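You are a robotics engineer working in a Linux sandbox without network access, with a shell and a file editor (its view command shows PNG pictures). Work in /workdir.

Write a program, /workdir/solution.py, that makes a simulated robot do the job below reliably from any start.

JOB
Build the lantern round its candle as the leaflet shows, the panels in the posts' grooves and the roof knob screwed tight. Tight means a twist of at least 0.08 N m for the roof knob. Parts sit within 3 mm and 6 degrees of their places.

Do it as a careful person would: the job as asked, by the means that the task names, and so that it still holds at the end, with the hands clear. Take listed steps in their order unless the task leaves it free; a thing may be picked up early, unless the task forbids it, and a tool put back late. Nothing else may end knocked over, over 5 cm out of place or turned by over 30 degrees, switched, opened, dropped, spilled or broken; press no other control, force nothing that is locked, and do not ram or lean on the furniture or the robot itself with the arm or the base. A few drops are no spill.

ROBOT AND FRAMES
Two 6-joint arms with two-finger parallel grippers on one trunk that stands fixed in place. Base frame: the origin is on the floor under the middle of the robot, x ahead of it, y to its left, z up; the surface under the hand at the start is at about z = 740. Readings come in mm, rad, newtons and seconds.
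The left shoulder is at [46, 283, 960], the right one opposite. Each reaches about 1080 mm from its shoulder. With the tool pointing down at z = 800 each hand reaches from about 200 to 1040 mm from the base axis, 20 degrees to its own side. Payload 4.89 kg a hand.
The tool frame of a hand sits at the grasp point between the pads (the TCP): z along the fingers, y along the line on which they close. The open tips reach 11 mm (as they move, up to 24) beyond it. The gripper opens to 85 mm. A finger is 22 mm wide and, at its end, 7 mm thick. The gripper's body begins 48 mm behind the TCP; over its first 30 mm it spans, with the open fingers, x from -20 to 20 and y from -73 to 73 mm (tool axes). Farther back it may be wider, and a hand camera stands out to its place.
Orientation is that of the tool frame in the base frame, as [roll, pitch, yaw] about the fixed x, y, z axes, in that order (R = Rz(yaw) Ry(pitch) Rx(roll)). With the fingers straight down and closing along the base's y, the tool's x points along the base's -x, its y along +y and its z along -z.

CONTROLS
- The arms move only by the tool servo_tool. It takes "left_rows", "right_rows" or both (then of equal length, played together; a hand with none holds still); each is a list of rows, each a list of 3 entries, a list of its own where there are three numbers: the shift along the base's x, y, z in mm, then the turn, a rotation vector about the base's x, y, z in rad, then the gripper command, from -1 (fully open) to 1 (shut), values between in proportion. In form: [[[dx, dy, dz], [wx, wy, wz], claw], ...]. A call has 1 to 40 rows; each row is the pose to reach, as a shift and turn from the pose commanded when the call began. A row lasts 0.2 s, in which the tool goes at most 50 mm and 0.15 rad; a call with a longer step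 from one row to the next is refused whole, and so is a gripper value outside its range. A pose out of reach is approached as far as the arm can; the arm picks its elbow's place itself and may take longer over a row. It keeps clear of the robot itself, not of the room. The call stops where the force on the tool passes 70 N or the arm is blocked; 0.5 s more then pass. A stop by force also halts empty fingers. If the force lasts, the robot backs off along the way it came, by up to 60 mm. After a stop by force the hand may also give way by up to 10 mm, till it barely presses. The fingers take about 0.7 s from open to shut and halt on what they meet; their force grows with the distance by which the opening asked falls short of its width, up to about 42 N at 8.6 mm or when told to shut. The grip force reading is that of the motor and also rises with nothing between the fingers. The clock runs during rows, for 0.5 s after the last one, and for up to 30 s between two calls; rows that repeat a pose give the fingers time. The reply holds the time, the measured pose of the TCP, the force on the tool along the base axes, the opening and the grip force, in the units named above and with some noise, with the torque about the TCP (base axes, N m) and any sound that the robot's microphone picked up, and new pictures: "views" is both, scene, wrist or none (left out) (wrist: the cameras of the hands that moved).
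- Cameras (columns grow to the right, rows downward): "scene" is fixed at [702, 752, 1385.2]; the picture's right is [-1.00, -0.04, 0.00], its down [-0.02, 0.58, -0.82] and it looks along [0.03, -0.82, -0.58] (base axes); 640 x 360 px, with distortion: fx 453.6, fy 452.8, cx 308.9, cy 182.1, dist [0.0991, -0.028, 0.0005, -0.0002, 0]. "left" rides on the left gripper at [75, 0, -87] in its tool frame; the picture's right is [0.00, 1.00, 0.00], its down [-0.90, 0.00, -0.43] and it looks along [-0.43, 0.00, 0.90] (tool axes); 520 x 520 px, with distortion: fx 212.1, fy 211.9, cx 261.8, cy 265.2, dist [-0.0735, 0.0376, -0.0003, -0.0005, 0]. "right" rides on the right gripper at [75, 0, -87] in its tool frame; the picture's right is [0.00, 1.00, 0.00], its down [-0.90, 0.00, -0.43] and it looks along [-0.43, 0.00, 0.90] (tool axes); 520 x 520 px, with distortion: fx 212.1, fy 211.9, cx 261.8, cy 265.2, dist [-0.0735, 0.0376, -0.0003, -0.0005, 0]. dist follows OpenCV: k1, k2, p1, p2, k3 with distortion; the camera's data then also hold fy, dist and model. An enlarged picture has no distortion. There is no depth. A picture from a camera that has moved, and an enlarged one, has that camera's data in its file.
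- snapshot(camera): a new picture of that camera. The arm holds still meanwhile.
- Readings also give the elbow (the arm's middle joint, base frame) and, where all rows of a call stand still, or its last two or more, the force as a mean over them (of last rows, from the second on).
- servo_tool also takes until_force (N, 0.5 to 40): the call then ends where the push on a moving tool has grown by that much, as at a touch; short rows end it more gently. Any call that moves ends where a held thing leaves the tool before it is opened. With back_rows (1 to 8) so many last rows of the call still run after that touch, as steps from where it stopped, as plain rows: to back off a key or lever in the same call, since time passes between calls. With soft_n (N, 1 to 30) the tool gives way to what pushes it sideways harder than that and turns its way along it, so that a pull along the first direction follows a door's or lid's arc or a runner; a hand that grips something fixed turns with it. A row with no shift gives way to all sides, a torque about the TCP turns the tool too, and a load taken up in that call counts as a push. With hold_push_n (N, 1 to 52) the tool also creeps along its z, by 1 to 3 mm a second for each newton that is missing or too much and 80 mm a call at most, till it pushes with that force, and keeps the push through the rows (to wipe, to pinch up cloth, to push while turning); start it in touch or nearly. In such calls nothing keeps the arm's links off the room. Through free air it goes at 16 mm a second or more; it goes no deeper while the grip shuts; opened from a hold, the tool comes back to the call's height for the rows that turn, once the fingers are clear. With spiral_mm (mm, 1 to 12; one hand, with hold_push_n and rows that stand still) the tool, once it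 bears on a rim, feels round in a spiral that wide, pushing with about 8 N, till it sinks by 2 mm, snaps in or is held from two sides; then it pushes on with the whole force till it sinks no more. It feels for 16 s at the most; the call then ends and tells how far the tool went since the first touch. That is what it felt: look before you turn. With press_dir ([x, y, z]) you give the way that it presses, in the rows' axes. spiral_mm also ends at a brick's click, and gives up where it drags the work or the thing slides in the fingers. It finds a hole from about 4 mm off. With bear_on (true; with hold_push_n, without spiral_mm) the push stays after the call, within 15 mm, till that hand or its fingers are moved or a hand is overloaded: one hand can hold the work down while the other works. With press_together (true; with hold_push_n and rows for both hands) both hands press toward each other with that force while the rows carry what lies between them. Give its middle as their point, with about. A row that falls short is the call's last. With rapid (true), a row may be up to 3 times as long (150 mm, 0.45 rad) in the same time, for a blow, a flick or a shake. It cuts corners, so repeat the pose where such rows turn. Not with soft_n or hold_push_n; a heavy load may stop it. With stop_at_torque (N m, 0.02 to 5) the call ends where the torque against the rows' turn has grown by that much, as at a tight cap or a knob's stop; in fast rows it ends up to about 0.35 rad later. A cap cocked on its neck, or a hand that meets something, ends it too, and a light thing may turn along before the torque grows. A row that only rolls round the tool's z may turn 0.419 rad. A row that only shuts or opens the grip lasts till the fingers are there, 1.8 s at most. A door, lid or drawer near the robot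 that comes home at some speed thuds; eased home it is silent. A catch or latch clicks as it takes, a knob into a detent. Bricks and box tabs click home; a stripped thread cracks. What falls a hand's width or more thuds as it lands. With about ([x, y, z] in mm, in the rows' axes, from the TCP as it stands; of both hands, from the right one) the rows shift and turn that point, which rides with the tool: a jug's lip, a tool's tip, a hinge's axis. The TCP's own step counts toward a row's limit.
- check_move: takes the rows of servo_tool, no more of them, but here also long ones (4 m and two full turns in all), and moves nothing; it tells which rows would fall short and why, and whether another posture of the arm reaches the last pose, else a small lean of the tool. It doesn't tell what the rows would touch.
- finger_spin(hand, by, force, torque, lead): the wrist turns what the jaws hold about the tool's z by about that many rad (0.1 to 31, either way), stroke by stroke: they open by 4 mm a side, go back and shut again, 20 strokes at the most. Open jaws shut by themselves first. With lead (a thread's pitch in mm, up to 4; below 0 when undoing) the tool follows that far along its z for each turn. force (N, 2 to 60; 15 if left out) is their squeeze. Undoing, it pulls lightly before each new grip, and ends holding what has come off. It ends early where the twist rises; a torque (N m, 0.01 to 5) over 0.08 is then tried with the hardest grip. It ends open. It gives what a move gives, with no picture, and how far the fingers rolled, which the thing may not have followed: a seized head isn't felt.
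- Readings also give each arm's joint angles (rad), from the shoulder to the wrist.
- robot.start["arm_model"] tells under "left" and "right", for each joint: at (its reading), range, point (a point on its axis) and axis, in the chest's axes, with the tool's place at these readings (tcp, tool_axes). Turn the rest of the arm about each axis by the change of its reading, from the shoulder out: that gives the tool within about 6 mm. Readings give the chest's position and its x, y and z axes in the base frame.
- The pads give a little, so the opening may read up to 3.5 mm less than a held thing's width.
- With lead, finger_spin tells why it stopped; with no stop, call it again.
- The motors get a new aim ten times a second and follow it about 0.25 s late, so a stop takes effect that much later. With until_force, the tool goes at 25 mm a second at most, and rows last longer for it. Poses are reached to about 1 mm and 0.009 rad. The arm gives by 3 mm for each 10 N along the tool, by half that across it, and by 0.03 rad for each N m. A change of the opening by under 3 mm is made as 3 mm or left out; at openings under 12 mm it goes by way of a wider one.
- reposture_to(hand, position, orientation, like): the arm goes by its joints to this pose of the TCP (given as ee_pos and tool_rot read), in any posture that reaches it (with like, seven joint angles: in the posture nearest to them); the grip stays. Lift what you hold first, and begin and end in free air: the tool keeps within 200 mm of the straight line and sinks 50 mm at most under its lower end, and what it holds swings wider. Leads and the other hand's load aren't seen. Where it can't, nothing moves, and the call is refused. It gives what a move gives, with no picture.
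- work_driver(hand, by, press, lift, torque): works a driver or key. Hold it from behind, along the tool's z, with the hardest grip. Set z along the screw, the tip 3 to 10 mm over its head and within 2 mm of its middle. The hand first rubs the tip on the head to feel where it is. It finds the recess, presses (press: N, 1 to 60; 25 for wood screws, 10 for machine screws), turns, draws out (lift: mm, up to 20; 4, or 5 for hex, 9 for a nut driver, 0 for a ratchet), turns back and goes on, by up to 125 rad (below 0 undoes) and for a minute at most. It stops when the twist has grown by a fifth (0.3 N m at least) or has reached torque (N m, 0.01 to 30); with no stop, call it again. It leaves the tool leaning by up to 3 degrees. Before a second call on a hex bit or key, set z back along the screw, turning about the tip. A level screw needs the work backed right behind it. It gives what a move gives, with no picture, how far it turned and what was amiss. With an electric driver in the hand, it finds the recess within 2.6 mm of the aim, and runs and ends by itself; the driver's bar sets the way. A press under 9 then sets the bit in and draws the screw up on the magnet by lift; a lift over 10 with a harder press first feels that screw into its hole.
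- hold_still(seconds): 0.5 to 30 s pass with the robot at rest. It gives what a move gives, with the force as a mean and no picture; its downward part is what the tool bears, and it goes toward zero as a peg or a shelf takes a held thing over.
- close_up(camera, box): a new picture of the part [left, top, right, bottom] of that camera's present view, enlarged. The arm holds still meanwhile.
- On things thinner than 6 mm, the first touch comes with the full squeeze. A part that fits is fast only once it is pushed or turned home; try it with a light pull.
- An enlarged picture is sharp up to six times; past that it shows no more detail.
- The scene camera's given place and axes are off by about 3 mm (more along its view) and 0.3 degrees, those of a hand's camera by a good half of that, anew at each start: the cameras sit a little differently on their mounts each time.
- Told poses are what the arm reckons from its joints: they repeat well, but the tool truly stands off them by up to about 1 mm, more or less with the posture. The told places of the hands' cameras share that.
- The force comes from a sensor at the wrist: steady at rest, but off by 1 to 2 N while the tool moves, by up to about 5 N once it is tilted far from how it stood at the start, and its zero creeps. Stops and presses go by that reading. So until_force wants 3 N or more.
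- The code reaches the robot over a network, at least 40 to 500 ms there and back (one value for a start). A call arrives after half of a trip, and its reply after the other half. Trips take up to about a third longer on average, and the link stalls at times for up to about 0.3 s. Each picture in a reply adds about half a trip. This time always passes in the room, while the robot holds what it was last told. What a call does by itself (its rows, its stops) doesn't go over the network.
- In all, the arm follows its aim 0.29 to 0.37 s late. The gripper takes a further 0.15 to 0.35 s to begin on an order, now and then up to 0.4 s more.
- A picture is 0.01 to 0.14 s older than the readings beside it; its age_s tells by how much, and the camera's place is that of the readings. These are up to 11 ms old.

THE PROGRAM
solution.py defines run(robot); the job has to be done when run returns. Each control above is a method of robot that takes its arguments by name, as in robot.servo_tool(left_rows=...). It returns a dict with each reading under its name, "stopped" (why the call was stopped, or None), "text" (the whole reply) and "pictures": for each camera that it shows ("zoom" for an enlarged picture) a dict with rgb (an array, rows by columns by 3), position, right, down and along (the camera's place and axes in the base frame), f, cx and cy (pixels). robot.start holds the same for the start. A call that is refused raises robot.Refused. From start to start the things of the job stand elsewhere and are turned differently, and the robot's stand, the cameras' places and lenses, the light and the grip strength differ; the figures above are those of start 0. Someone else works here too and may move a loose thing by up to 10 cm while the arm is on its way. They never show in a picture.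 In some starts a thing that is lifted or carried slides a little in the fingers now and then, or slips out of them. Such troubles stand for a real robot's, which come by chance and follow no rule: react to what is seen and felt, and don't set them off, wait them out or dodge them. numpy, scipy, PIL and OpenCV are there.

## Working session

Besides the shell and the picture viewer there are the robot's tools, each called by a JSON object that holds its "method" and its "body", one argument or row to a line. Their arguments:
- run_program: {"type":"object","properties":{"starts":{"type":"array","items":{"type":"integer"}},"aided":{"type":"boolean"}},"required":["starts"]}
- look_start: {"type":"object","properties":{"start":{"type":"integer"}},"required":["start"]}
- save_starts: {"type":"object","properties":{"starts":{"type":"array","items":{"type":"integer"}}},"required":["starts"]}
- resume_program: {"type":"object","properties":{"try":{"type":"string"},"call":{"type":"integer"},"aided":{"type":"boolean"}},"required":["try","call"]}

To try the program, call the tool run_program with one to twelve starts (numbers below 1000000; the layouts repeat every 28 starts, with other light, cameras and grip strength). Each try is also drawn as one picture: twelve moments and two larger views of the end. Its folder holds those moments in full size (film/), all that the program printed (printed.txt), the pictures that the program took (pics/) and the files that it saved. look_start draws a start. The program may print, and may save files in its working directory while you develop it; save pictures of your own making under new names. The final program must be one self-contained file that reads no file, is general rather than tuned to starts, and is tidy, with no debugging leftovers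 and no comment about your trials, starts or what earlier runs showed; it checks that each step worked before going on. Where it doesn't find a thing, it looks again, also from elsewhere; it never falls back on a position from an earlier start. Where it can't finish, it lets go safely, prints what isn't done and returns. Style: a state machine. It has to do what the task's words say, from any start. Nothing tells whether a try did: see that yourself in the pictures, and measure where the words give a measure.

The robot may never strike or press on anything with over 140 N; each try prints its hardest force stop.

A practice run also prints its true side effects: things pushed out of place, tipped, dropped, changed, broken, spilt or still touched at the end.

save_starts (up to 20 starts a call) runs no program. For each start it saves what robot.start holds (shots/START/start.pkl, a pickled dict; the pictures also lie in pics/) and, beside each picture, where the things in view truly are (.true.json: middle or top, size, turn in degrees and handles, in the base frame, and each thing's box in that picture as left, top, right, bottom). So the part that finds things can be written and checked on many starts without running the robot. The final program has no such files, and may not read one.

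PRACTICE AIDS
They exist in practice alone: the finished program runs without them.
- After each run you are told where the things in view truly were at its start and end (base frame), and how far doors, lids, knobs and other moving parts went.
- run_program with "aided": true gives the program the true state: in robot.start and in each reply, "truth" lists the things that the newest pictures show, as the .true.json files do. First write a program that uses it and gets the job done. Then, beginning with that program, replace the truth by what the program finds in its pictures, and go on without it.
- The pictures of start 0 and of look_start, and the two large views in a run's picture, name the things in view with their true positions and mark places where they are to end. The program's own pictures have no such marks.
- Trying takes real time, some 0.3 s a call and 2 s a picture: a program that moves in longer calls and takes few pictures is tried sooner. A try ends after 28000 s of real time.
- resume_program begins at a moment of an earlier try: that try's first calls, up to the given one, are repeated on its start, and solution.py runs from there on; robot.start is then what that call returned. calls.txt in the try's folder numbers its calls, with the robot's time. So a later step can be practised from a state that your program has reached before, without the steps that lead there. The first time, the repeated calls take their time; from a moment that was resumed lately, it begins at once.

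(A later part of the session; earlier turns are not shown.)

```bash
cd /workdir; ls; ls src dev; wc -l src/*.py; cat dev/build.sh; cat dev/dbg.py
```

```text
__pycache__
dev
old
pics
runs
shots
solution.py
src
start0
tools_layouts.py
dev:
_res.py
a.pkl
an6.py
build.sh
cal.py
carries.pkl
dbg.py
dims.py
ed.py
ev2.py
ev3.py
ev3s.py
ev4.py
ev5.py
ev_seat.py
kin.py
knobfit.py
lib.py
lint.py
m2.py
meas.py
mkset.py
mont.py
r11.pkl
rep.py
res.py
sim.py
st1.py
st2.py
st3.py
st4.py
stop_survey.py
t1.py
t10.py
t11.py
t11s.py
t12.py
t13.py
t2.py
t3.py
t4.py
t5.py
t6.py
t7.py
t8.py
t9.py
x1.py
x2.py
x3.py
x4.py
x5.py
x6.py
x7.py
x8.py
x9.py
x_lib.py

src:
a_head.py
b_shapes.py
c_kit.py
d_vision.py
e_arm.py
f_ways.py
g_bench.py
h_build.py
  116 src/a_head.py
  134 src/b_shapes.py
  167 src/c_kit.py
  219 src/d_vision.py
  140 src/e_arm.py
  122 src/f_ways.py
  365 src/g_bench.py
  369 src/h_build.py
 1632 total
#!/bin/bash
cd /workdir; cat src/[a-z]_*.py > solution.py; for f in "$@"; do cat dev/$f >> solution.py; done; python3 -m py_compile solution.py


# ---- development hooks ----
import pickle, time, traceback, sys
np.set_printoptions(precision=2,suppress=True,linewidth=200)
NPIC=[0]; NCALL=[0]; NOW=[0.0]; T0=time.time()
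def fmt(T): return f'{place_of(T)} y{yaw_of(T)/DEG:.1f} t{(T[:2,2]/DEG).round(1)}'
def tp(T):
    y=T[:3,1]; yaw=math.atan2(-y[0],y[1]); R=pose(turn=-yaw*Z)@T
    return f'{place_of(T).round(1)} yaw {yaw/DEG:.0f} lean {math.atan2(R[0,2],-R[2,2])/DEG:.0f}'
def keep(v,name,width=85): pickle.dump((v.rgb.astype('u1'),v.camera,v.f,v.centre,v.tool,width),open(name+'.pkl','wb'))
TRUTH=[None]
NAMES={'lantern base':BASE,'top frame':FRAME,'lantern roof':ROOF,'candle dish':DISH,'pillar candle':CANDLE,'cupola dome':DOME,'roof knob':KNOB,'corner post':POST,'crossed panel':PANEL}
SEEN={}
def true_report(bench):
    T=TRUTH[0]; TRUTH[0]=None
    if not T: return
    T=T['things'] if isinstance(T,dict) else T
    for t in T:
        k=NAMES.get(t['name']); mine=[m for m in bench.things if m.kind is k]
        if not mine: continue
        m=min(mine,key=lambda m:length(carry(m.where,m.shape.middle)-t['centre'])); d=vec(*t['centre'])-carry(m.where,m.shape.middle)
        dy=0 if k.sides==ROUND else wrap(t['yaw']*DEG-yaw_of(m.where),QUARTER)/DEG
        if any(h.load is m for h in bench.hands) or length(d)>1.6 or abs(dy)>1.6 or abs(t['tilt']-tilt_of(m.where)/DEG)>1.5:
            key=(id(m),tuple(t['centre']),t['tilt'],tuple(d.round()))
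            if key not in SEEN: print(f"        TRUE {k.name} {t['centre']} yaw {t['yaw']} tilt {t['tilt']} | off {d.round(1)} {dy:.1f} mine tilt {tilt_of(m.where)/DEG:.1f}")
            SEEN[key]=1
class Counting:
    def __init__(s,robot): s.r=robot; s.start=robot.start; s.Refused=robot.Refused
    def __getattr__(s,name):
        def call(**k):
            NCALL[0]+=1; reply=getattr(s.r,name)(**k); NOW[0]=reply.get('time_s',NOW[0]); TRUTH[0]=reply.get('truth') or TRUTH[0]; return reply
        return call
_read=Hand.read
def read(self,reply):
    _read(self,reply); self.force=vec(*reply[self.side+'_wrist_force']); self.torque=vec(*reply[self.side+'_ft_torque']); self.squeeze=reply[self.side+'_finger_force']
    extra=[l for l in reply['text'].split('\n') if l and not l.startswith(('left_','right_','time_s','chest','left joints','right joints','stops so')) and 'changed by as much as was asked' not in l]
    if extra: print('      >>',NOW[0],extra)
Hand.read=read
LAST=[None]
def flush(bench):
    if LAST[0] is None: return
    v,n,width=LAST[0]; LAST[0]=None; true_report(bench)
    im=cv2.resize(v.rgb.astype('u1'),None,fx=1.5,fy=1.5,interpolation=cv2.INTER_CUBIC)
    for k,t in enumerate(bench.things):
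        if not v.inside(v.project(carry(t.where,t.shape.skin))[0]).any(): continue
        for u,w in v.trace(t.shape,t.where,bench.shapes(t))[1]: cv2.circle(im,(int((1.5*u+.25)*16),int((1.5*w+.25)*16)),11,[(0,255,0),(0,255,255),(255,255,0),(255,0,255)][k%4],-1,cv2.LINE_AA,4)
    cv2.imwrite(f'v{n:03d}.jpg',im[...,::-1],[1,88])
    pickle.dump((v.rgb.astype('u1'),v.camera,v.f,v.centre,v.tool,width,[(t.kind.name,t.where) for t in bench.things]),open(f'v{n:03d}.pkl','wb'))
BENCH=[None]
_look=Hand.look
def look(self,*a,**k):
    flush(BENCH[0]); v=_look(self,*a,**k); NPIC[0]+=1; LAST[0]=v,NPIC[0],self.width; v.n=NPIC[0]; return v
Hand.look=look
_shift=Hand.shift
def shift(self,sh,turn=(0,0,0),step=40.0,**o):
    flush(BENCH[0]); _shift(self,sh,turn,step,**o)
    if o and self.load is not None and sh[2]<0:
        b=BUILDER[0]; g=b.bench.goal(b.seat)
        print(f'      feel {-sh[2]:.1f} {"STOP" if self.stopped else "free"} rel {fmt(inverse(g)@self.load.where)} F{self.force} T{self.torque}')
    elif o and self.stopped: print('      stop',tp(self.tool),self.force)
Hand.shift=shift
_locate=locate
def locate(view,shape,guess,freedom,others=(),pivot=None):
    w,s=_locate(view,shape,guess,freedom,others,pivot)
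    name=next((k.name for k in KIT+(BOARD,) if k.shape is shape),'top' if shape is POST_TOP else 'lantern' if shape.high[0]>80 and shape.high[1]>80 else 'stocked').replace(' ','_'); c=carry(guess,shape.middle) if pivot is None else pivot
    print(f'    v{view.n:03d} {name} {s:.2f} n{freedom.shape[1]} d{carry(w@inverse(guess),c)-c} r{(turn_between(guess,w)/DEG).round(1)} at {fmt(w)}')
    return w,s
_cal=Bench.calibrate
def cal(self,hand):
    _cal(self,hand); d=inverse(CAMERA_MOUNT)@hand.mount; print('  calibrated',hand.side,place_of(d),turn_between(np.eye(4),d)/DEG,hand.offset,fmt(self.base.where))
Bench.calibrate=cal
BUILDER=[None]
def snapshot(b):
    B=b.bench; ix=lambda t: B.things.index(t) if t in B.things else None
    return dict(things=[(t.kind.name,t.where) for t in B.things],lost=[ix(t) for t in B.lost],board=B.board,seats=[ix(s.thing) for s in B.seats],
        hands=[dict({k:v for k,v in vars(h).items() if k not in('robot','load','lens')},load=ix(h.load),lens=dict(h.lens,rgb=np.zeros((520,0)))) for h in B.hands],
        hand=B.hands.index(b.hand),seat=b.seat and B.seats.index(b.seat),part=ix(b.part),
        rest={k:v for k,v in vars(b).items() if k not in('robot','bench','hand','seat','part','plan','shunned') and not callable(v)},plan=b.plan and (b.plan.tip,b.plan.hold,b.plan.pick_grip,b.plan.place_grip),npic=NPIC[0],ncall=NCALL[0])
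def restore(robot,d):
    hs=[]
    def init(self,robot,side):
        vars(self).update(d['hands'][side=='right']); self.robot=robot
    Hand.__init__=init
    b=Builder(robot); B=b.bench; kinds={k.name:k for k in KIT+(BOARD,)}
    B.things=[Thing(kinds[n],w) for n,w in d['things']]; th=lambda i: None if i is None else B.things[i]
    B.lost=[th(i) for i in d['lost']]; B.board=d['board']; B.room+=[(s,B.board) for s in SURROUNDINGS]
    for s,i in zip(B.seats,d['seats']): s.thing=th(i)
    for h in B.hands: h.load=th(h.load)
    b.hand=None if d['hand'] is None else B.hands[d['hand']]; b.seat=None if d['seat'] is None else B.seats[d['seat']]; b.part=th(d['part']); vars(b).update(d['rest'])
    if d.get('plan'): b.plan=Plan(0,b.hand,b.part,*d['plan'])
    NPIC[0]=d['npic']; NCALL[0]=d['ncall']
    return b
STATES=[n for n in ('begin','survey','choose','view_seat','sight','pick','bring','sound','enter','lower','tighten','release','inspect','recover','park','give_up','put_back') if hasattr(Builder,n)]
SNAPS={}; STOP_AT=None; RESUME=None
def traced(name,f):
    def state(self):
        flush(self.bench); SNAPS[NCALL[0]]=dict(snapshot(self),state=name) if NCALL[0] not in SNAPS else SNAPS[NCALL[0]]
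        if STOP_AT and STOP_AT(self,name): return None
        head=f'[{NCALL[0]} t{NOW[0]:.0f} r{time.time()-T0:.0f}] {name}'
        if name=='view_seat': print('='*20,self.part.kind.name,self.hand.side,tp(self.part.where@self.plan.place_grip),'->',tp(self.bench.goal(self.seat)@self.plan.place_grip))
        print(head)
        try: return f(self)
        except Trouble: raise
        except Exception: print(traceback.format_exc()); raise
    state.__name__=name
    return state
for n in STATES: setattr(Builder,n,traced(n,getattr(Builder,n)))
import builtins
LOG=[]
def print(*a,**k):
    LOG.append(' '.join(map(str,a)))
    if LOG[-1].startswith(('Trouble','END','Not done','Traceback','The lantern')): builtins.print(LOG[-1][:1500])
def run(robot):
    robot=Counting(robot)
    b=restore(robot,RESUME) if RESUME else Builder(robot)
    if RESUME: b.begin=getattr(b,RESUME['state'])
    BUILDER[0]=b; BENCH[0]=b.bench
    try: b.run()
    except Exception: print(traceback.format_exc())
    flush(b.bench); pickle.dump(SNAPS,open('snaps.pkl','wb'))
    print('END',NCALL[0],'calls',NPIC[0],'pics',f't{NOW[0]:.0f} r{time.time()-T0:.0f}','built',len(b.bench.built))
    open('log.txt','w').write('\n'.join(LOG)+'\n')
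```

```bash
cd /workdir; cat src/h_build.py
```

```text
# ---------------------------------------------------------------------------------------------
# The state machine: each state does one step, checks it and gives the next state.
#
#   begin -> survey -> choose -> view_seat -> sight -> pick -> bring -> (sound) -> enter -> lower -> release
#   release -> choose, for the next part; the knob goes by tighten; the end is inspect -> park.
#   Any trouble leads to recover, and from there by put_back or release to a new survey.
# ---------------------------------------------------------------------------------------------

HOVER = 3.0             # how high over its hole a part is lined up
APPROACH = SAG + 18     # and how high it is brought there
SOUNDED = POST, PANEL, KNOB     # how far down these hang in the fingers is hard to see
PECKS = np.r_[np.zeros((2, 3)), circle(0.5, 0, 4), circle(1.0, 0, 8)[[1, 5, 3, 7, 0, 4, 2, 6]], circle(1.6, 0, 8)]
CANT = 4.5 * DEG        # a panel goes into its grooves corner by corner
RACK_PLAY = 2.2 * DEG   # how far a panel may be tipped in its rack, to bring it within reach
TIGHT = 0.13            # N m, well over what the job asks
PATIENCE = 7            # how often a state may come round before one more part is in its place


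def entries(seat, grip):
    """The part's poses, as seen from its seat, where it meets a rim; each with the point that is to go in."""
    if seat.kind is not PANEL:
        return [(pose(seat.depth * Z), np.zeros(3))]
    far = -np.sign(grip[0, 0])      # the end that is turned away from the camera goes first
    corners = [side * 51.5 * X for side in (far, -far)]
    return [(pose(corner * 51 / 51.5 + seat.depth * Z, far * CANT * Y) @ pose(-corner), corner) for corner in corners]


class Builder:
    def __init__(self, robot):
        self.robot, self.bench = robot, Bench(robot)
        self.hand = self.bench.hands[1]
        self.seat = self.part = self.plan = self.origin = None
        self.snags = 0                              # troubles since the part was picked up
        self.shunned = collections.Counter()        # troubles by hand, kind of part and hold
        self.missed = []                            # things looked for anew since the last part went in
        self.tight = self.ending = False
        self.doubts = []

    def run(self):
        state, visits = self.begin, collections.Counter()
        while state:
            stage = state, len(self.bench.built)
            visits[stage] += 1
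            try:
                state = state() if visits[stage] <= PATIENCE else self.give_up
            except Exception as trouble:        # also a refused call, or a picture that no fit can use
                print(f"Trouble: {trouble}")
                state = None if self.ending else self.recover
        self.report()

    def begin(self):
        for hand in self.bench.hands:
            hand.shift(max(hand.home[2, 3] - hand.tool[2, 3], 0) * Z)
        self.bench.find_board()
        return self.survey

    def survey(self):
        if not self.hand.load:
            self.part = None
        self.bench.survey()
        return self.bring if self.hand.load else self.choose

    def choose(self):
        """Ticks off a part that is in its place. Then takes the farthest open seat of the leaflet's
        next step, and the part, hand and grip that suit it."""
        bench, self.part = self.bench, None
        seats = next(filter(None, ([seat for seat in step if not seat.thing] for step in bench.steps)), None)
        if seats is None:
            return self.inspect
        kind = seats[0].kind
        parts = [thing for thing in bench.things if thing.kind is kind and thing not in bench.built + bench.lost]
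        for seat, part in itertools.product(seats, parts):
            if bench.at_seat(seat, part):
                if bench.in_place(seat, part) and (self.tight or not seat.thread):
                    part.where = min(part.where @ kind.turns, key=lambda turn: distance(turn, bench.home(seat)))
                    seat.thing, bench.wary, self.missed = part, bench.wary and bool(bench.lost), []
                    return self.choose
                seats, parts = [seat], [part]
                break
        if not parts or bench.base in bench.lost:
            raise Trouble(f"the {(kind if not parts else BASE).name} is not to be found")
        seats = sorted(seats, key=lambda seat: -bench.goal(seat)[0, 3])[:len(parts)]
        plans = [min(pair) for pair in zip(*(self.plans(hand, seats, parts) for hand in bench.hands))]
        costs = np.reshape([plan.cost for plan in plans], (len(seats), -1))
        costs[1:] = np.minimum(costs[1:], BARRED)
        plan = plans[linear_sum_assignment(costs)[1][0]]
        if plan.cost >= 6 * BARRED:
            raise Trouble(f"no grip takes the {kind.name} to its place")
        bench.take_up(plan.hand)
        self.seat, self.plan, self.hand, self.part = seats[0], plan, plan.hand, plan.part
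        self.part.where = self.part.where @ plan.pick_grip @ inverse(plan.place_grip)
        return self.view_seat

    def plans(self, hand, seats, parts):
        """For each seat and each part, this hand's best plan; later seats need not mind the other parts."""
        bench, kind = self.bench, seats[0].kind
        room = bench.room + [(IDLE_HAND, other.home) for other in bench.hands if other is not hand]
        tips = [0 * Y, -RACK_PLAY * Y] if kind is PANEL else [0 * Y]
        dislikes = kind.dislikes + [20 * self.shunned[hand, kind, hold] ** 2 for hold in range(len(kind.grips))]

        @functools.cache
        def picks(part, later):
            obstacles = room + bench.shapes(*(parts if later else [part]))
            return [grip_costs(hand, kind, tipped(part.where, tip), obstacles, kind.lift) + 30 * tip.any()
                    for tip in tips]

        for seat in seats:
            later = seat is not seats[0]
            gone = [part for part in parts if later or bench.at_seat(seat, part)]
            goal, obstacles = bench.goal(seat), room + bench.shapes(*gone)
            places = grip_costs(hand, kind, goal, obstacles, seat.depth + 15)
            tools = np.array([goal @ entries(seat, grip)[0][0] @ grip for grip in kind.grips.reshape(-1, 4, 4)])
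            places += 6 * risk(hand, shifted(tools, HOVER * Z), obstacles, kind.width).reshape(places.shape)
            places += dislikes[:, None] + 10 * (hand is not self.hand)
            for part in parts:
                yield min(best_plan(hand, part, tip, costs, places) for tip, costs in zip(tips, picks(part, later)))

    def view_seat(self):
        """Measures what is to bear the part, while the hand is still empty."""
        bench, hand = self.bench, self.hand
        marks = bench.marks(self.seat) + 0.5 * Z
        middle, bearers = marks.mean(axis=0), [bearer.thing for bearer, _ in self.seat.marks]
        span = np.ptp(marks, axis=0).max()
        liked = hand.aiming(bench.goal(self.seat) @ self.plan.place_grip, middle, 190 + 0.4 * span)
        hand.jaws(OPEN)
        bench.face(hand, marks, liked, subjects=bearers + [self.part])
        view = hand.look(marks, 45)
        if not bench.measure_lantern(view, 3.0, middle):
            raise Trouble("the lantern is not as it was left")
        for bearer in bearers:
            if bearer is not bench.base:
                bench.measure(view, bearer, 1.0)
        return self.sight

    def sight(self):
        """Makes sure, from a safe height, that the part and the things round it are still there."""
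        bench, hand, part = self.bench, self.hand, self.part
        before, corners, missing = part.where, part.corners, len(bench.lost)
        liked = hand.aiming(part.where @ self.plan.place_grip, carry(part.where, part.shape.high[2] * Z), 230)
        bench.face(hand, carry(part.where, part.shape.skin), liked, corners[:, 2].max() + 25, [part])
        if not bench.measure(hand.look(corners, 25), part, 4.0):
            self.miss_part()
        bench.check(hand, part, *self.missed)
        if len(bench.lost) > missing:
            self.missed += bench.lost
            return self.survey
        return self.pick if distance(before, part.where) < 8 else self.choose

    def miss_part(self):
        """Has the part looked for anew; if it is missed a second time, it is also come at in another way."""
        self.shunned[self.hand, self.part.kind, self.plan.hold] += self.part in self.missed
        self.missed.append(self.part)
        self.bench.lose(self.part)

    def pick(self):
        """Measures the part from right above, grips it and lifts it clear."""
        bench, hand, part, plan = self.bench, self.hand, self.part, self.plan
        kind, before, seated = part.kind, part.where, bench.at_seat(self.seat, part)
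        hand.jaws(kind.opening)
        bench.travel(hand, raised(hand, tipped(part.where, plan.tip) @ plan.place_grip, kind.rise))
        if not bench.measure(hand.look(part.corners, 10), part, 2.1):
            self.miss_part()
            return self.survey
        if distance(before, part.where) > 30:
            return self.choose
        self.origin, self.snags = tipped(part.where, plan.tip), 0
        tool = self.origin @ plan.place_grip
        hand.move(raised(hand, tool, kind.rise), step=10.0)
        hand.move(tool, step=4.0, until_force=8.0)
        if distance(hand.tool, tool) > 4:
            raise Trouble(f"the fingers meet something on their way round the {kind.name}")
        if seated and self.seat.thread:
            return self.tighten
        hand.jaws(0)
        if abs(hand.width - kind.width + 1) > 3.5:
            raise Trouble(f"the fingers have not closed on the {kind.name}")
        miss = inverse(hand.tool) @ tool        # the pads square the part up, but leave it as it is in their plane
        hand.load = part
        hand.grip = pose(place_of(miss) * (1, 0, 1), turn_between(pose(), miss) * Y) @ inverse(plan.place_grip)
        lift = self.seat.depth + 15 - min(self.height(), self.seat.depth) if seated else kind.lift
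        hand.move(raised(hand, hand.aimed, lift), step=5.0, until_force=15.0)
        if hand.stopped:
            hand.load = None
            raise Trouble(f"the {kind.name} does not come free")
        lifted = part.where
        bench.measure_load(hand, hand.look(part.corners, 10))
        slide = (lifted - part.where)[2, 3]
        return self.bring if slide < 0.45 * kind.grasp else self.put_back

    def bring(self):
        """Carries the part over its seat, and looks whether either has shifted."""
        bench, hand, seat = self.bench, self.hand, self.seat
        bench.travel(hand, raised(hand, bench.goal(seat) @ inverse(hand.grip), seat.depth + APPROACH))
        view = hand.look(np.r_[self.part.corners, bench.marks(seat)], 25)
        bench.measure_load(hand, view)
        if not bench.measure_lantern(view, 2.0, bench.marks(seat).mean(axis=0)):
            raise Trouble("the lantern is not as it was left")
        return self.sound if seat.kind in SOUNDED else self.enter

    def sound(self):
        """Touches the rim beside the hole with the part's foot, to feel how far down it hangs."""
        bench, hand, seat, part = self.bench, self.hand, self.seat, self.part
        goal = bench.goal(seat)
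        aside = PITCH * goal[:3, 0] if seat.kind is PANEL else 6 * hand.tool[:3, 1]
        tools = np.array([shifted(goal, side * aside) @ inverse(hand.grip) for side in (1, -1)])
        tool = tools[np.argmin(risk(hand, shifted(tools, (seat.depth + APPROACH) * Z), bench.obstacles(hand)))]
        hand.move(raised(hand, tool, seat.depth + APPROACH), step=15.0)
        hand.move(raised(hand, tool, seat.depth + 5), step=2.5, until_force=4.0)
        if not (hand.stopped or hand.feel(22, 1.2)):
            raise Trouble(f"the {part.kind.name} does not touch the rim")
        hand.grip = inverse(hand.tool) @ shifted(part.where, (seat.depth - self.height()) * Z)
        hand.shift(9 * Z)
        bench.measure_load(hand, hand.look(part.corners, 10), felt=True)
        return self.enter

    def enter(self):
        """Lines the part up by sight and pecks with it until it goes in."""
        bench, hand, seat = self.bench, self.hand, self.seat
        for entry, point in entries(seat, inverse(hand.grip)):
            for offset in PECKS:
                hand.settle(shifted(bench.goal(seat) @ entry, HOVER * Z), point)
                if not self.look_at_seat():
                    raise Trouble("the lantern is not as it was left")
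                rim = shifted(bench.goal(seat) @ entry, offset)
                hand.settle(shifted(rim, HOVER * Z), point)
                if not hand.feel(HOVER + 6.5, 1.5, 3.5) and seat.kind is PANEL:     # it may have swung instead
                    self.look_at_seat()
                if carry(self.part.where, point)[2] < carry(rim, point)[2] - min(3.2, seat.depth - 1.0):
                    break
            else:
                raise Trouble(f"the {seat.kind.name} does not go in")
        return self.lower

    def look_at_seat(self):
        """Measures the part and the lantern in one picture; tells whether the lantern was made out."""
        bench, hand = self.bench, self.hand
        marks = bench.marks(self.seat)
        view = hand.look(np.vstack([self.part.corners] + [marks + corner for corner in square(10, 0)]), 6)
        bench.measure_load(hand, view, felt=self.seat.kind in SOUNDED)
        return bench.measure_lantern(view, 0.7, marks.mean(axis=0))

    def height(self):
        return (self.part.where - self.bench.goal(self.seat))[2, 3]

    def lower(self):
        """Lets the part down until its seat bears it; where it catches on the way, it is lifted and rocked."""
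        bench, hand, seat = self.bench, self.hand, self.seat
        if seat.kind is PANEL:
            hand.settle(shifted(bench.goal(seat), (seat.depth - 11) * Z), np.zeros(3))
        for force in 5.0, 7.0, 9.0, 12.0:
            if self.height() > 10 and hand.feel(self.height() - 6, 3.5, 5.0):
                hand.shift(np.clip(seat.depth - 8 - self.height(), 1, 15) * Z)
                for way in 1, -2, 1:
                    hand.shift(way * 0.3 * force * hand.tool[:3, 1])
            elif hand.feel(max(self.height(), 0) + 3 + 0.7 * force, 1.5, force) and self.height() < 2.2:
                return self.tighten if seat.thread else self.release
            else:
                self.look_at_seat()
                hand.shift(np.clip(place_of(bench.goal(seat) - self.part.where), -1, 1) * (1, 1, 0) + Z)
        if self.height() < seat.depth - 8:      # caught deep in its seat, it is let go rather than pulled at
            return self.release
        raise Trouble(f"the {seat.kind.name} does not come down on its seat")

    def tighten(self):
        """Spins the knob on until the wrist feels the torque."""
        hand, axis = self.hand, place_of(self.bench.goal(self.seat))
        hand.load, self.tight = None, False
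        for _ in range(5):
            if hand.spin(20.0, TIGHT):
                self.tight = True
                return self.release
            hand.shift((axis - place_of(hand.aimed)) * (1, 1, 0))
        raise Trouble("the knob does not come tight")

    def let_go(self):
        hand, kind = self.hand, self.part.kind
        hand.load = None
        hand.jaws(kind.opening)
        hand.move(raised(hand, hand.aimed, kind.rise), step=8.0)

    def release(self):
        """Lets go, draws back and looks where the part has stayed."""
        bench, part, seat = self.bench, self.part, self.seat
        self.let_go()
        if bench.at_seat(seat, part):
            home = bench.home(seat)
            rise = (part.where - home)[2, 3]
            guesses = [home] + [shifted(home, rise * Z)] * (5 < rise < seat.depth + seat.thread)
            view = self.hand.look(np.r_[part.corners, carry(home, part.shape.corners)], 10)
            shares = [bench.fit_resting(view, part.kind, guess, 1.5, bench.shapes(part))[1] for guess in guesses]
            part.where = guesses[-1] if shares[-1] > shares[0] + 0.05 else home
            if bench.measure(view, part, 1.5):
                return self.survey if bench.lost else self.choose
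        elif part.where[2, 3] > BOARD_TOP + 6:
            part.where = pose(place_of(part.where) * (1, 1, 0) + BOARD_TOP * Z, yaw_of(part.where) * Z)
        bench.lose(part)
        return self.survey

    def recover(self):
        """Draws back, and has the lantern and a part that is no longer held looked for anew."""
        bench, hand = self.bench, self.hand
        if not bench.base:
            return self.begin
        bench.wary = True
        bench.lose(bench.base)
        if not self.part:
            return self.survey
        self.shunned[hand, self.part.kind, self.plan.hold] += 1
        if not hand.load:
            return self.release
        top = max(thing.corners[:, 2].max() for thing in bench.built) + 5
        lift = np.clip(top - self.part.corners[:, 2].min(), 10, 140)
        hand.move(raised(hand, hand.aimed, lift), step=10.0, until_force=20.0)
        self.snags += 1
        return self.survey if self.snags < 2 else self.put_back

    def put_back(self):
        """Sets the part down where it was taken from, for a new grip."""
        hand, tool = self.hand, self.origin @ inverse(self.hand.grip)
        if length(place_of(self.part.where - self.origin)[:2]) > 8:
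            self.bench.travel(hand, raised(hand, tool, self.part.kind.lift + SAG))
            self.bench.measure_load(hand, hand.look(self.part.corners, 10))
            tool = self.origin @ inverse(hand.grip)
        hand.move(shifted(tool, -5 * Z), step=3.0, until_force=6.0)
        return self.release

    def give_up(self):
        """Sets down what is still held: where it was taken from, else on what is under it."""
        hand, self.ending = self.hand, True
        if hand.load:
            with contextlib.suppress(Trouble):
                self.put_back()
            hand.feel(self.part.corners[:, 2].min() - BENCH_TOP + 5, 4.0, 5.0)
            self.let_go()
        return self.park

    def inspect(self):
        """Looks the finished lantern over from two sides."""
        bench, hand, shares = self.bench, self.hand, {}
        corners = np.vstack([part.corners for part in bench.built])
        self.ending = True
        for yaw in -40 * DEG, 40 * DEG:
            with contextlib.suppress(NoWay):
                liked = hand.aiming(tool_pose(Z, yaw, 25 * DEG), carry(bench.base.where, 130 * Z), 360)
                bench.face(hand, corners[::20], liked, subjects=bench.built)
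                view = hand.look(corners, 10)
                bench.measure_lantern(view, 2.0, place_of(bench.base.where))
                for part in bench.built:
                    if len(view.trace(part.shape, part.where, bench.shapes(part))[0]) > 25:
                        share = bench.fit_resting(view, part.kind, part.where, 1.0, bench.shapes(part))[1]
                        shares[part] = max(share, shares.get(part, 0.0))
        self.doubts = [part.kind.name for part, share in shares.items() if share < 0.7 * SURE]
        return self.park

    def park(self):
        for hand in self.bench.hands:
            self.bench.travel(hand, hand.home)

    def report(self):
        undone = [f"{seat.kind.name} not in its place" for seat in self.bench.seats if not seat.thing]
        undone += [f"{name} no longer seen in its place" for name in self.doubts]
        undone += ["roof knob not tight"] * (not self.tight)
        print("Not done: " + "; ".join(undone) if undone else "The lantern is built and its knob is tight.")


def run(robot):
    Builder(robot).run()
```

```bash
cd /workdir; cat src/a_head.py src/e_arm.py src/f_ways.py
```

```text
"""Builds the lantern kit round its candle, as its leaflet shows.

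The parts are found and measured by fitting their edges to the hand cameras' pictures. A state
machine takes them one by one, lines each up over its seat and lowers it by touch.
"""

import collections
import contextlib
import dataclasses
import functools
import itertools
import math

import cv2
import numpy as np
from scipy.optimize import least_squares, linear_sum_assignment
from scipy.sparse.csgraph import dijkstra
from scipy.spatial import ConvexHull
from scipy.spatial.transform import Rotation


class Trouble(Exception):
    """A step did not go as it should."""


class NoWay(Trouble):
    """A hand cannot get where it is to go; nothing has moved."""


# ---------------------------------------------------------------------------------------------
# Poses are 4 x 4 matrices in the base frame; lengths are in mm, angles in rad.
# ---------------------------------------------------------------------------------------------

X, Y, Z = np.eye(3)
DEG = math.pi / 180
QUARTER = math.pi / 2


def vec(*values):
    return np.array(values, float)


def length(v):
    return np.linalg.norm(v, axis=-1)


def unit(v):
    return v / length(v)[..., None]


def pose(at=(0, 0, 0), turn=(0, 0, 0)):
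    matrix = np.eye(4)
    matrix[:3, :3] = Rotation.from_rotvec(turn).as_matrix()
    matrix[:3, 3] = at
    return matrix


def inverse(matrix):
    return np.linalg.inv(matrix)


def place_of(matrix):
    return matrix[..., :3, 3].copy()


def turn_between(start, end):
    return Rotation.from_matrix(end[..., :3, :3] @ np.swapaxes(start[..., :3, :3], -1, -2)).as_rotvec()


def carry(matrix, points):
    return np.asarray(points, float) @ matrix[:3, :3].T + matrix[:3, 3]


def shifted(matrix, shift):
    moved = matrix.copy()
    moved[..., :3, 3] += shift
    return moved


def turned(matrix, turn, about):
    return pose(about, turn) @ pose(-np.asarray(about, float)) @ matrix


def tipped(matrix, turn):
    return turned(matrix, turn, place_of(matrix))


def between(start, end, shares):
    """Poses on the straight way from one pose to another."""
    poses = np.tile(start, (len(shares), 1, 1))
    poses[:, :3, :3] = Rotation.from_rotvec(np.outer(shares, turn_between(start, end))).as_matrix() @ start[:3, :3]
    return shifted(poses, np.outer(shares, place_of(end) - place_of(start)))


def yaw_of(matrix):
    return math.atan2(matrix[1, 0] - matrix[0, 1], matrix[0, 0] + matrix[1, 1])


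def tilt_of(matrix):
    return math.acos(np.clip(matrix[2, 2], -1, 1))


def wrap(angle, period=2 * math.pi):
    return (angle + period / 2) % period - period / 2


def planar_fit(points, targets):
    """The level shift and turn that brings points nearest to their targets."""
    a, b = ((p - p.mean(axis=0)) @ (1, 1j, 0) for p in (points, targets))
    return shifted(turned(np.eye(4), np.angle((b * a.conj()).sum()) * Z, points.mean(axis=0)),
                   (targets - points).mean(axis=0) * (1, 1, 0))


def tool_pose(at, yaw=0.0, lean=0.0):
    """Fingers down; the yaw turns them, the lean tips them away from the camera."""
    return pose(at, yaw * Z) @ pose(turn=(math.pi - lean) * Y)


# ---------------------------------------------------------------------------------------------
# The arms
# ---------------------------------------------------------------------------------------------

OPEN = 85.0
CAMERA_MOUNT = pose((75, 0, -87), -25.47 * DEG * Y) @ pose(turn=QUARTER * Z)
UPPER_ARM, FOREARM, WRIST_OFFSET, WRIST_LINK, HAND_LENGTH = 425.0, 392.2, 133.5, 100.0, 242.0


class Hand:
    """One arm with its gripper and camera."""

    def __init__(self, robot, side):
        self.robot, self.side, self.sign = robot, side, 1 if side == "left" else -1
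        self.lens = robot.start["pictures"][side]
        self.shoulder = vec(*robot.start["chest position"]) + robot.start["arm_model"][side]["point"][0]
        self.home = tool_pose((460, 330 * self.sign, 1080))
        self.mount = CAMERA_MOUNT       # how the camera truly sits on the gripper
        self.offset = np.zeros(3)       # brings this arm's reckoning in line with the bench's height
        self.calibrated = False
        self.claw = -1.0
        self.load, self.grip = None, None       # the thing held, and its pose in the tool frame
        self.read(robot.start)
        self.aim = self.told
        self.drift = place_of(camera_pose(self.lens) @ inverse(CAMERA_MOUNT)) - place_of(self.told)

    def read(self, reply):
        def reading(name):
            return np.array(reply[f"{self.side}_{name}"], float)

        self.told = pose(reading("ee_pos"), Rotation.from_euler("xyz", reading("tool_rot")).as_rotvec())
        self.width = float(reading("grip_width"))
        self.stopped = reply["stopped"]
        if self.load:
            self.load.where = self.tool @ self.grip

    @property
    def tool(self):
        return shifted(self.told, self.drift + self.offset)

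    @property
    def aimed(self):
        """Where the tool is bound for: the arm lands on it in small steps, now short and now over."""
        return shifted(self.aim, self.drift + self.offset)

    def posture(self, tools):
        """For tool poses: what is left of the reach (mm), the wrist's roll, and balls along the arm."""
        along = tools[:, :3, 2]
        wrist = place_of(tools) - HAND_LENGTH * along - self.shoulder
        swing = np.arctan2(wrist[:, 1], wrist[:, 0])
        swing += self.sign * np.arcsin(WRIST_OFFSET / np.maximum(length(wrist[:, :2]), WRIST_OFFSET))
        out = np.c_[np.cos(swing), np.sin(swing), 0 * swing]
        across = np.cross(Z, out)
        link = unit(np.cross(along, across))
        corner = wrist - WRIST_LINK * link
        end = corner + self.sign * WRIST_OFFSET * across
        span = length(end)
        roll = np.arctan2((tools[:, :3, 1] * link).sum(axis=1), -(tools[:, :3, 0] * link).sum(axis=1))
        slack = np.min([UPPER_ARM + FOREARM - span, span - 250, 200 * (2.9 - np.abs(roll)),
                        400 * (0.93 - np.abs((along * across).sum(axis=1)))], axis=0)
        bend = np.arccos(np.clip((span ** 2 + UPPER_ARM ** 2 - FOREARM ** 2) / (2 * span * UPPER_ARM), -1, 1))
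        rise = np.arcsin(end[:, 2] / span) + bend
        elbow = UPPER_ARM * (np.cos(rise)[:, None] * out + np.sin(rise)[:, None] * Z)
        centres = [corner, (corner + wrist) / 2, (corner + end) / 2] + [end + k / 4 * (elbow - end) for k in range(5)]
        return slack, roll, np.stack(centres, axis=1) + self.shoulder, vec(46, 44, 44, 44, 44, 44, 46, 58)

    def shift(self, shift, turn=(0, 0, 0), step=40.0, **options):
        """Moves straight on from the pose now commanded."""
        shift, turn = np.asarray(shift, float), np.asarray(turn, float)
        count = min(39, math.ceil(max(length(shift) / step, length(turn) / min(0.14, step / 150), 1)))
        rows = [[(shift * k / count).tolist(), (turn * k / count).tolist(), self.claw]
                for k in [*range(1, count + 1), count]]
        self.read(self.robot.servo_tool(**{self.side + "_rows": rows}, **options))
        aim = shifted(turned(self.aim, turn, place_of(self.aim)), shift)
        miss, twist = place_of(self.told) - place_of(aim), turn_between(aim, self.told)
        twist *= 1.0 if length(twist) > 0.8 * DEG else 0.25 * turn.any()
        self.aim = shifted(turned(aim, twist, place_of(aim)), miss * np.where(np.abs(miss) > 1.0, 1.0, 0.25))
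        if self.load and (self.width < self.load.kind.width - 5 or "left the tool" in str(self.stopped)):
            name, self.load = self.load.kind.name, None
            raise Trouble(f"the {name} has left the fingers")

    def move(self, goal, **options):
        self.shift(place_of(goal) - place_of(self.aimed), turn_between(self.aim, goal), **options)

    def jaws(self, width):
        claw = float(np.clip(1 - 2 * width / OPEN, -1, 1))
        if claw != self.claw:
            self.claw = claw
            self.shift((0, 0, 0))

    def feel(self, drop, step, force=4.0):
        """Goes down until something is touched; tells whether it was."""
        self.shift(-drop * Z, step=step, until_force=force)
        return bool(self.stopped)

    def settle(self, goal, point):
        """Brings the load to a pose, minding above all this point of it."""
        turn = turn_between(self.load.where, goal)
        if length(turn) > 0.45 * DEG:
            self.shift(place_of(goal @ inverse(self.grip) - self.aimed), turn, 5.0, until_force=8.0)
        shift = carry(goal, point) - carry(self.load.where, point) - place_of(self.aimed - self.tool)
        if length(shift) > 0.15:
            self.shift(shift, step=5.0, until_force=8.0)

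    def spin(self, angle, torque):
        """Screws on what is between the fingers; tells whether the torque was reached."""
        reply = self.robot.finger_spin(hand=self.side, by=angle, force=20, torque=torque, lead=math.copysign(1, angle))
        self.read(reply)
        self.aim, self.claw = self.told, 1 - 2 * self.width / OPEN
        return "torque asked for" in reply["text"]

    def sees(self, tool, points, others):
        """Which points the camera would have in sight with the tool at this pose."""
        camera = tool @ self.mount
        local = carry(inverse(camera), points)
        own = [(gripper_shape(round(self.width)), tool)] + ([(self.load.shape, tool @ self.grip)] if self.load else [])
        framed = np.abs(local[:, :2]).max(axis=1) < 1.1 * local[:, 2]
        return framed & in_sight(place_of(camera), points, own + others)

    def look(self, points, margin=5.0):
        """An enlarged picture that takes in these points."""
        local = carry(inverse(self.tool @ self.mount), np.reshape(points, (-1, 3)))
        depth = np.maximum(local[:, 2:], 20.0)
        flat = np.r_[(local[:, :2] - margin) / depth, (local[:, :2] + margin) / depth].clip(-1.3, 1.3)
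        pixels = vec(self.lens["cx"], self.lens["cy"]) + self.lens["f"] * flat
        size = self.lens["rgb"].shape[0]
        half = np.clip(np.ptp(pixels, axis=0).max() / 2, size / 12, size / 2)
        middle = np.clip((pixels.min(axis=0) + pixels.max(axis=0)) / 2, half, size - half)
        corners = [int(round(v)) for v in np.r_[middle - half, middle + half]]
        picture = self.robot.close_up(camera=self.side, box=corners)["pictures"]["zoom"]
        tool = camera_pose(picture) @ inverse(CAMERA_MOUNT)
        self.drift += 0.5 * (place_of(tool) - place_of(self.told) - self.drift)
        tool = shifted(tool, self.offset)
        return View(picture, tool, self.mount, [(gripper_shape(round(self.width)), tool)])

    def aiming(self, tool, point, distance):
        """A tool pose, shifted so that the camera has a point before it, just clear of the fingers."""
        return shifted(tool, point - carry(tool @ self.mount, distance * vec(0, -0.1, 1)))


# ---------------------------------------------------------------------------------------------
# Finding ways and grips
# ---------------------------------------------------------------------------------------------

MARGIN = 30.0          # a gap smaller than this begins to cost
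SAG = 22.0             # a load is given this much room to slide down in the fingers
BARRED = 1000.0        # the cost from which a pose is out of the question


def price(gaps, margin=MARGIN):
    return 12 * (np.clip(margin - gaps, 0, margin) / margin) ** 3 + np.where(gaps < 0.5, BARRED * (1.5 - gaps), 0)


def risk(hand, tools, obstacles, width=None):
    """The cost, per mm of way, of each tool pose. A load's sagged twin adds to it, but bars nothing."""
    slack, roll, arm, radii = hand.posture(tools)
    balls = gripper_balls(hand.width if width is None else width)
    skin = carry(hand.grip, hand.load.shape.skin) if hand.load else np.zeros((0, 3))
    points = np.r_[skin - SAG * hand.grip[:3, 2], skin, balls[:, :3]] if hand.load else balls[:, :3]
    centres = np.concatenate([points @ tools[:, :3, :3].transpose(0, 2, 1) + place_of(tools)[:, None], arm], axis=1)
    radii = np.r_[np.zeros(2 * len(skin)), balls[:, 3], radii]
    least = np.where(np.arange(len(radii)) < len(skin), 1.0, -np.inf)
    low, high = centres.min(axis=0) - radii[:, None] - MARGIN, centres.max(axis=0) + radii[:, None] + MARGIN
    cost = price(slack + 2, 23.0) + 2 * np.maximum(np.abs(roll) - 1.7, 0) ** 2 + 0.05 * roll ** 2
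    for shape, where in obstacles:
        corners = carry(where, shape.corners)
        near = ((low < corners.max(axis=0)) & (high > corners.min(axis=0))).all(axis=1)
        if near.any():
            gaps = shape.gap(carry(inverse(where), centres[:, near]), radii[near], MARGIN)
            cost += price(np.maximum(gaps, least[near]).min(axis=1))
    return cost


def distance(start, end):
    return length(place_of(end) - place_of(start)) + 120 * length(turn_between(start, end))


def stopovers(hand, start, goal):
    """Poses by way of which a route may go."""
    nodes = [shifted(end, way * far) for end in (start, goal) for far in (25, 60, 110, 170, 230)
             for way in (Z, -end[:3, 2])[:1 + (end[2, 2] > -0.99)]]
    a, b = place_of(start), place_of(goal)
    stances = [start, goal, tool_pose((0, 0, 0), 0, 15 * DEG)]
    for share, back, height in itertools.product((0, 0.5, 1), (0, 90, 200), (-50, 30, 110)):
        at = a + share * (b - a)
        at[2] = max(a[2], b[2], 1000) + height
        at -= back * unit((at - hand.shoulder) * (1, 1, 0))
        nodes += [shifted(stance, at - place_of(stance)) for stance in stances]
    return np.array(nodes)


def route(hand, goal, obstacles):
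    """The cheapest chain of straight moves to a pose, each with its highest risk."""
    nodes = np.r_[[hand.aimed, goal], stopovers(hand, hand.aimed, goal)]
    risks = risk(hand, nodes, obstacles)
    limit = max(BARRED, 1.2 * risks[0])
    if risks[1] >= BARRED:
        raise NoWay(f"the {hand.side} hand has no room where it is to go")
    nodes = nodes[risks < limit]
    spans = distance(nodes[:, None].repeat(len(nodes), 1).reshape(-1, 4, 4),
                     np.tile(nodes, (len(nodes), 1, 1))).reshape(len(nodes), -1)
    toll = 120 + 8 * np.minimum(risks[risks < limit], 12)
    costs, tried = spans + toll, {}
    for _ in range(600):
        total, before = dijkstra(costs, indices=0, return_predecessors=True)
        if not np.isfinite(total[1]):
            break
        chain = [1]
        while chain[0] != 0:
            chain.insert(0, before[chain[0]])
        hops = list(zip(chain, chain[1:]))
        if all(hop in tried for hop in hops):
            return [(nodes[j], tried[i, j]) for i, j in hops]
        for i, j in set(hops) - set(tried):
            count = math.ceil(spans[i, j] / 8) + 1
            along = risk(hand, between(nodes[i], nodes[j], (np.arange(count) + 0.5) / count), obstacles)
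            barred = along >= np.where(np.arange(count) < 3 * (i == 0), limit, BARRED)
            costs[i, j] += np.inf if barred.any() else np.minimum(along, 30).mean() * spans[i, j]
            tried[i, j] = along.max()
    raise NoWay(f"the {hand.side} hand finds no way")


def raised(hand, tools, height):
    """Tool poses moved up; at the end of the reach also tipped, about the load's foot, to stay within it."""
    foot = pose(place_of(hand.grip)) if hand.load else pose()
    poses = shifted(tools, height * Z).reshape(-1, 4, 4) @ foot
    axes = np.cross(unit((place_of(poses) - hand.shoulder) * (1, 1, 0)), Z)
    for _ in range(int(height // 8)):
        short = hand.posture(poses @ inverse(foot))[0] < 5
        poses[:, :3, :3] = Rotation.from_rotvec(axes * DEG * short[:, None]).as_matrix() @ poses[:, :3, :3]
    return (poses @ inverse(foot)).reshape(tools.shape)


def grip_costs(hand, kind, where, obstacles, lift):
    """What each grip costs on a thing at this pose: open round it, open above it, and lifting it."""
    tools = (where @ kind.grips).reshape(-1, 4, 4)
    costs = risk(hand, tools, obstacles, kind.opening) + risk(hand, raised(hand, tools, lift), obstacles, kind.width)
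    for share in 0.4, 1.0:
        costs += risk(hand, raised(hand, tools, share * kind.rise), obstacles + [(kind.shape, where)], kind.opening)
    return 6 * costs.reshape(kind.grips.shape[:2])


@dataclasses.dataclass(order=True)
class Plan:
    """How a part is carried over. Its two grips are alike but for a turn that leaves the part the same."""

    cost: float
    hand: Hand = dataclasses.field(compare=False)
    part: Thing = dataclasses.field(compare=False)
    tip: np.ndarray = dataclasses.field(compare=False)
    hold: int = dataclasses.field(compare=False)
    pick_grip: np.ndarray = dataclasses.field(compare=False)
    place_grip: np.ndarray = dataclasses.field(compare=False)


def best_plan(hand, part, tip, pick_costs, place_costs):
    totals = pick_costs.min(axis=1) + place_costs.min(axis=1)
    hold = np.argmin(totals)
    pick_grip, place_grip = (part.kind.grips[hold, np.argmin(costs[hold])] for costs in (pick_costs, place_costs))
    return Plan(totals[hold], hand, part, tip, hold, pick_grip, place_grip)
```

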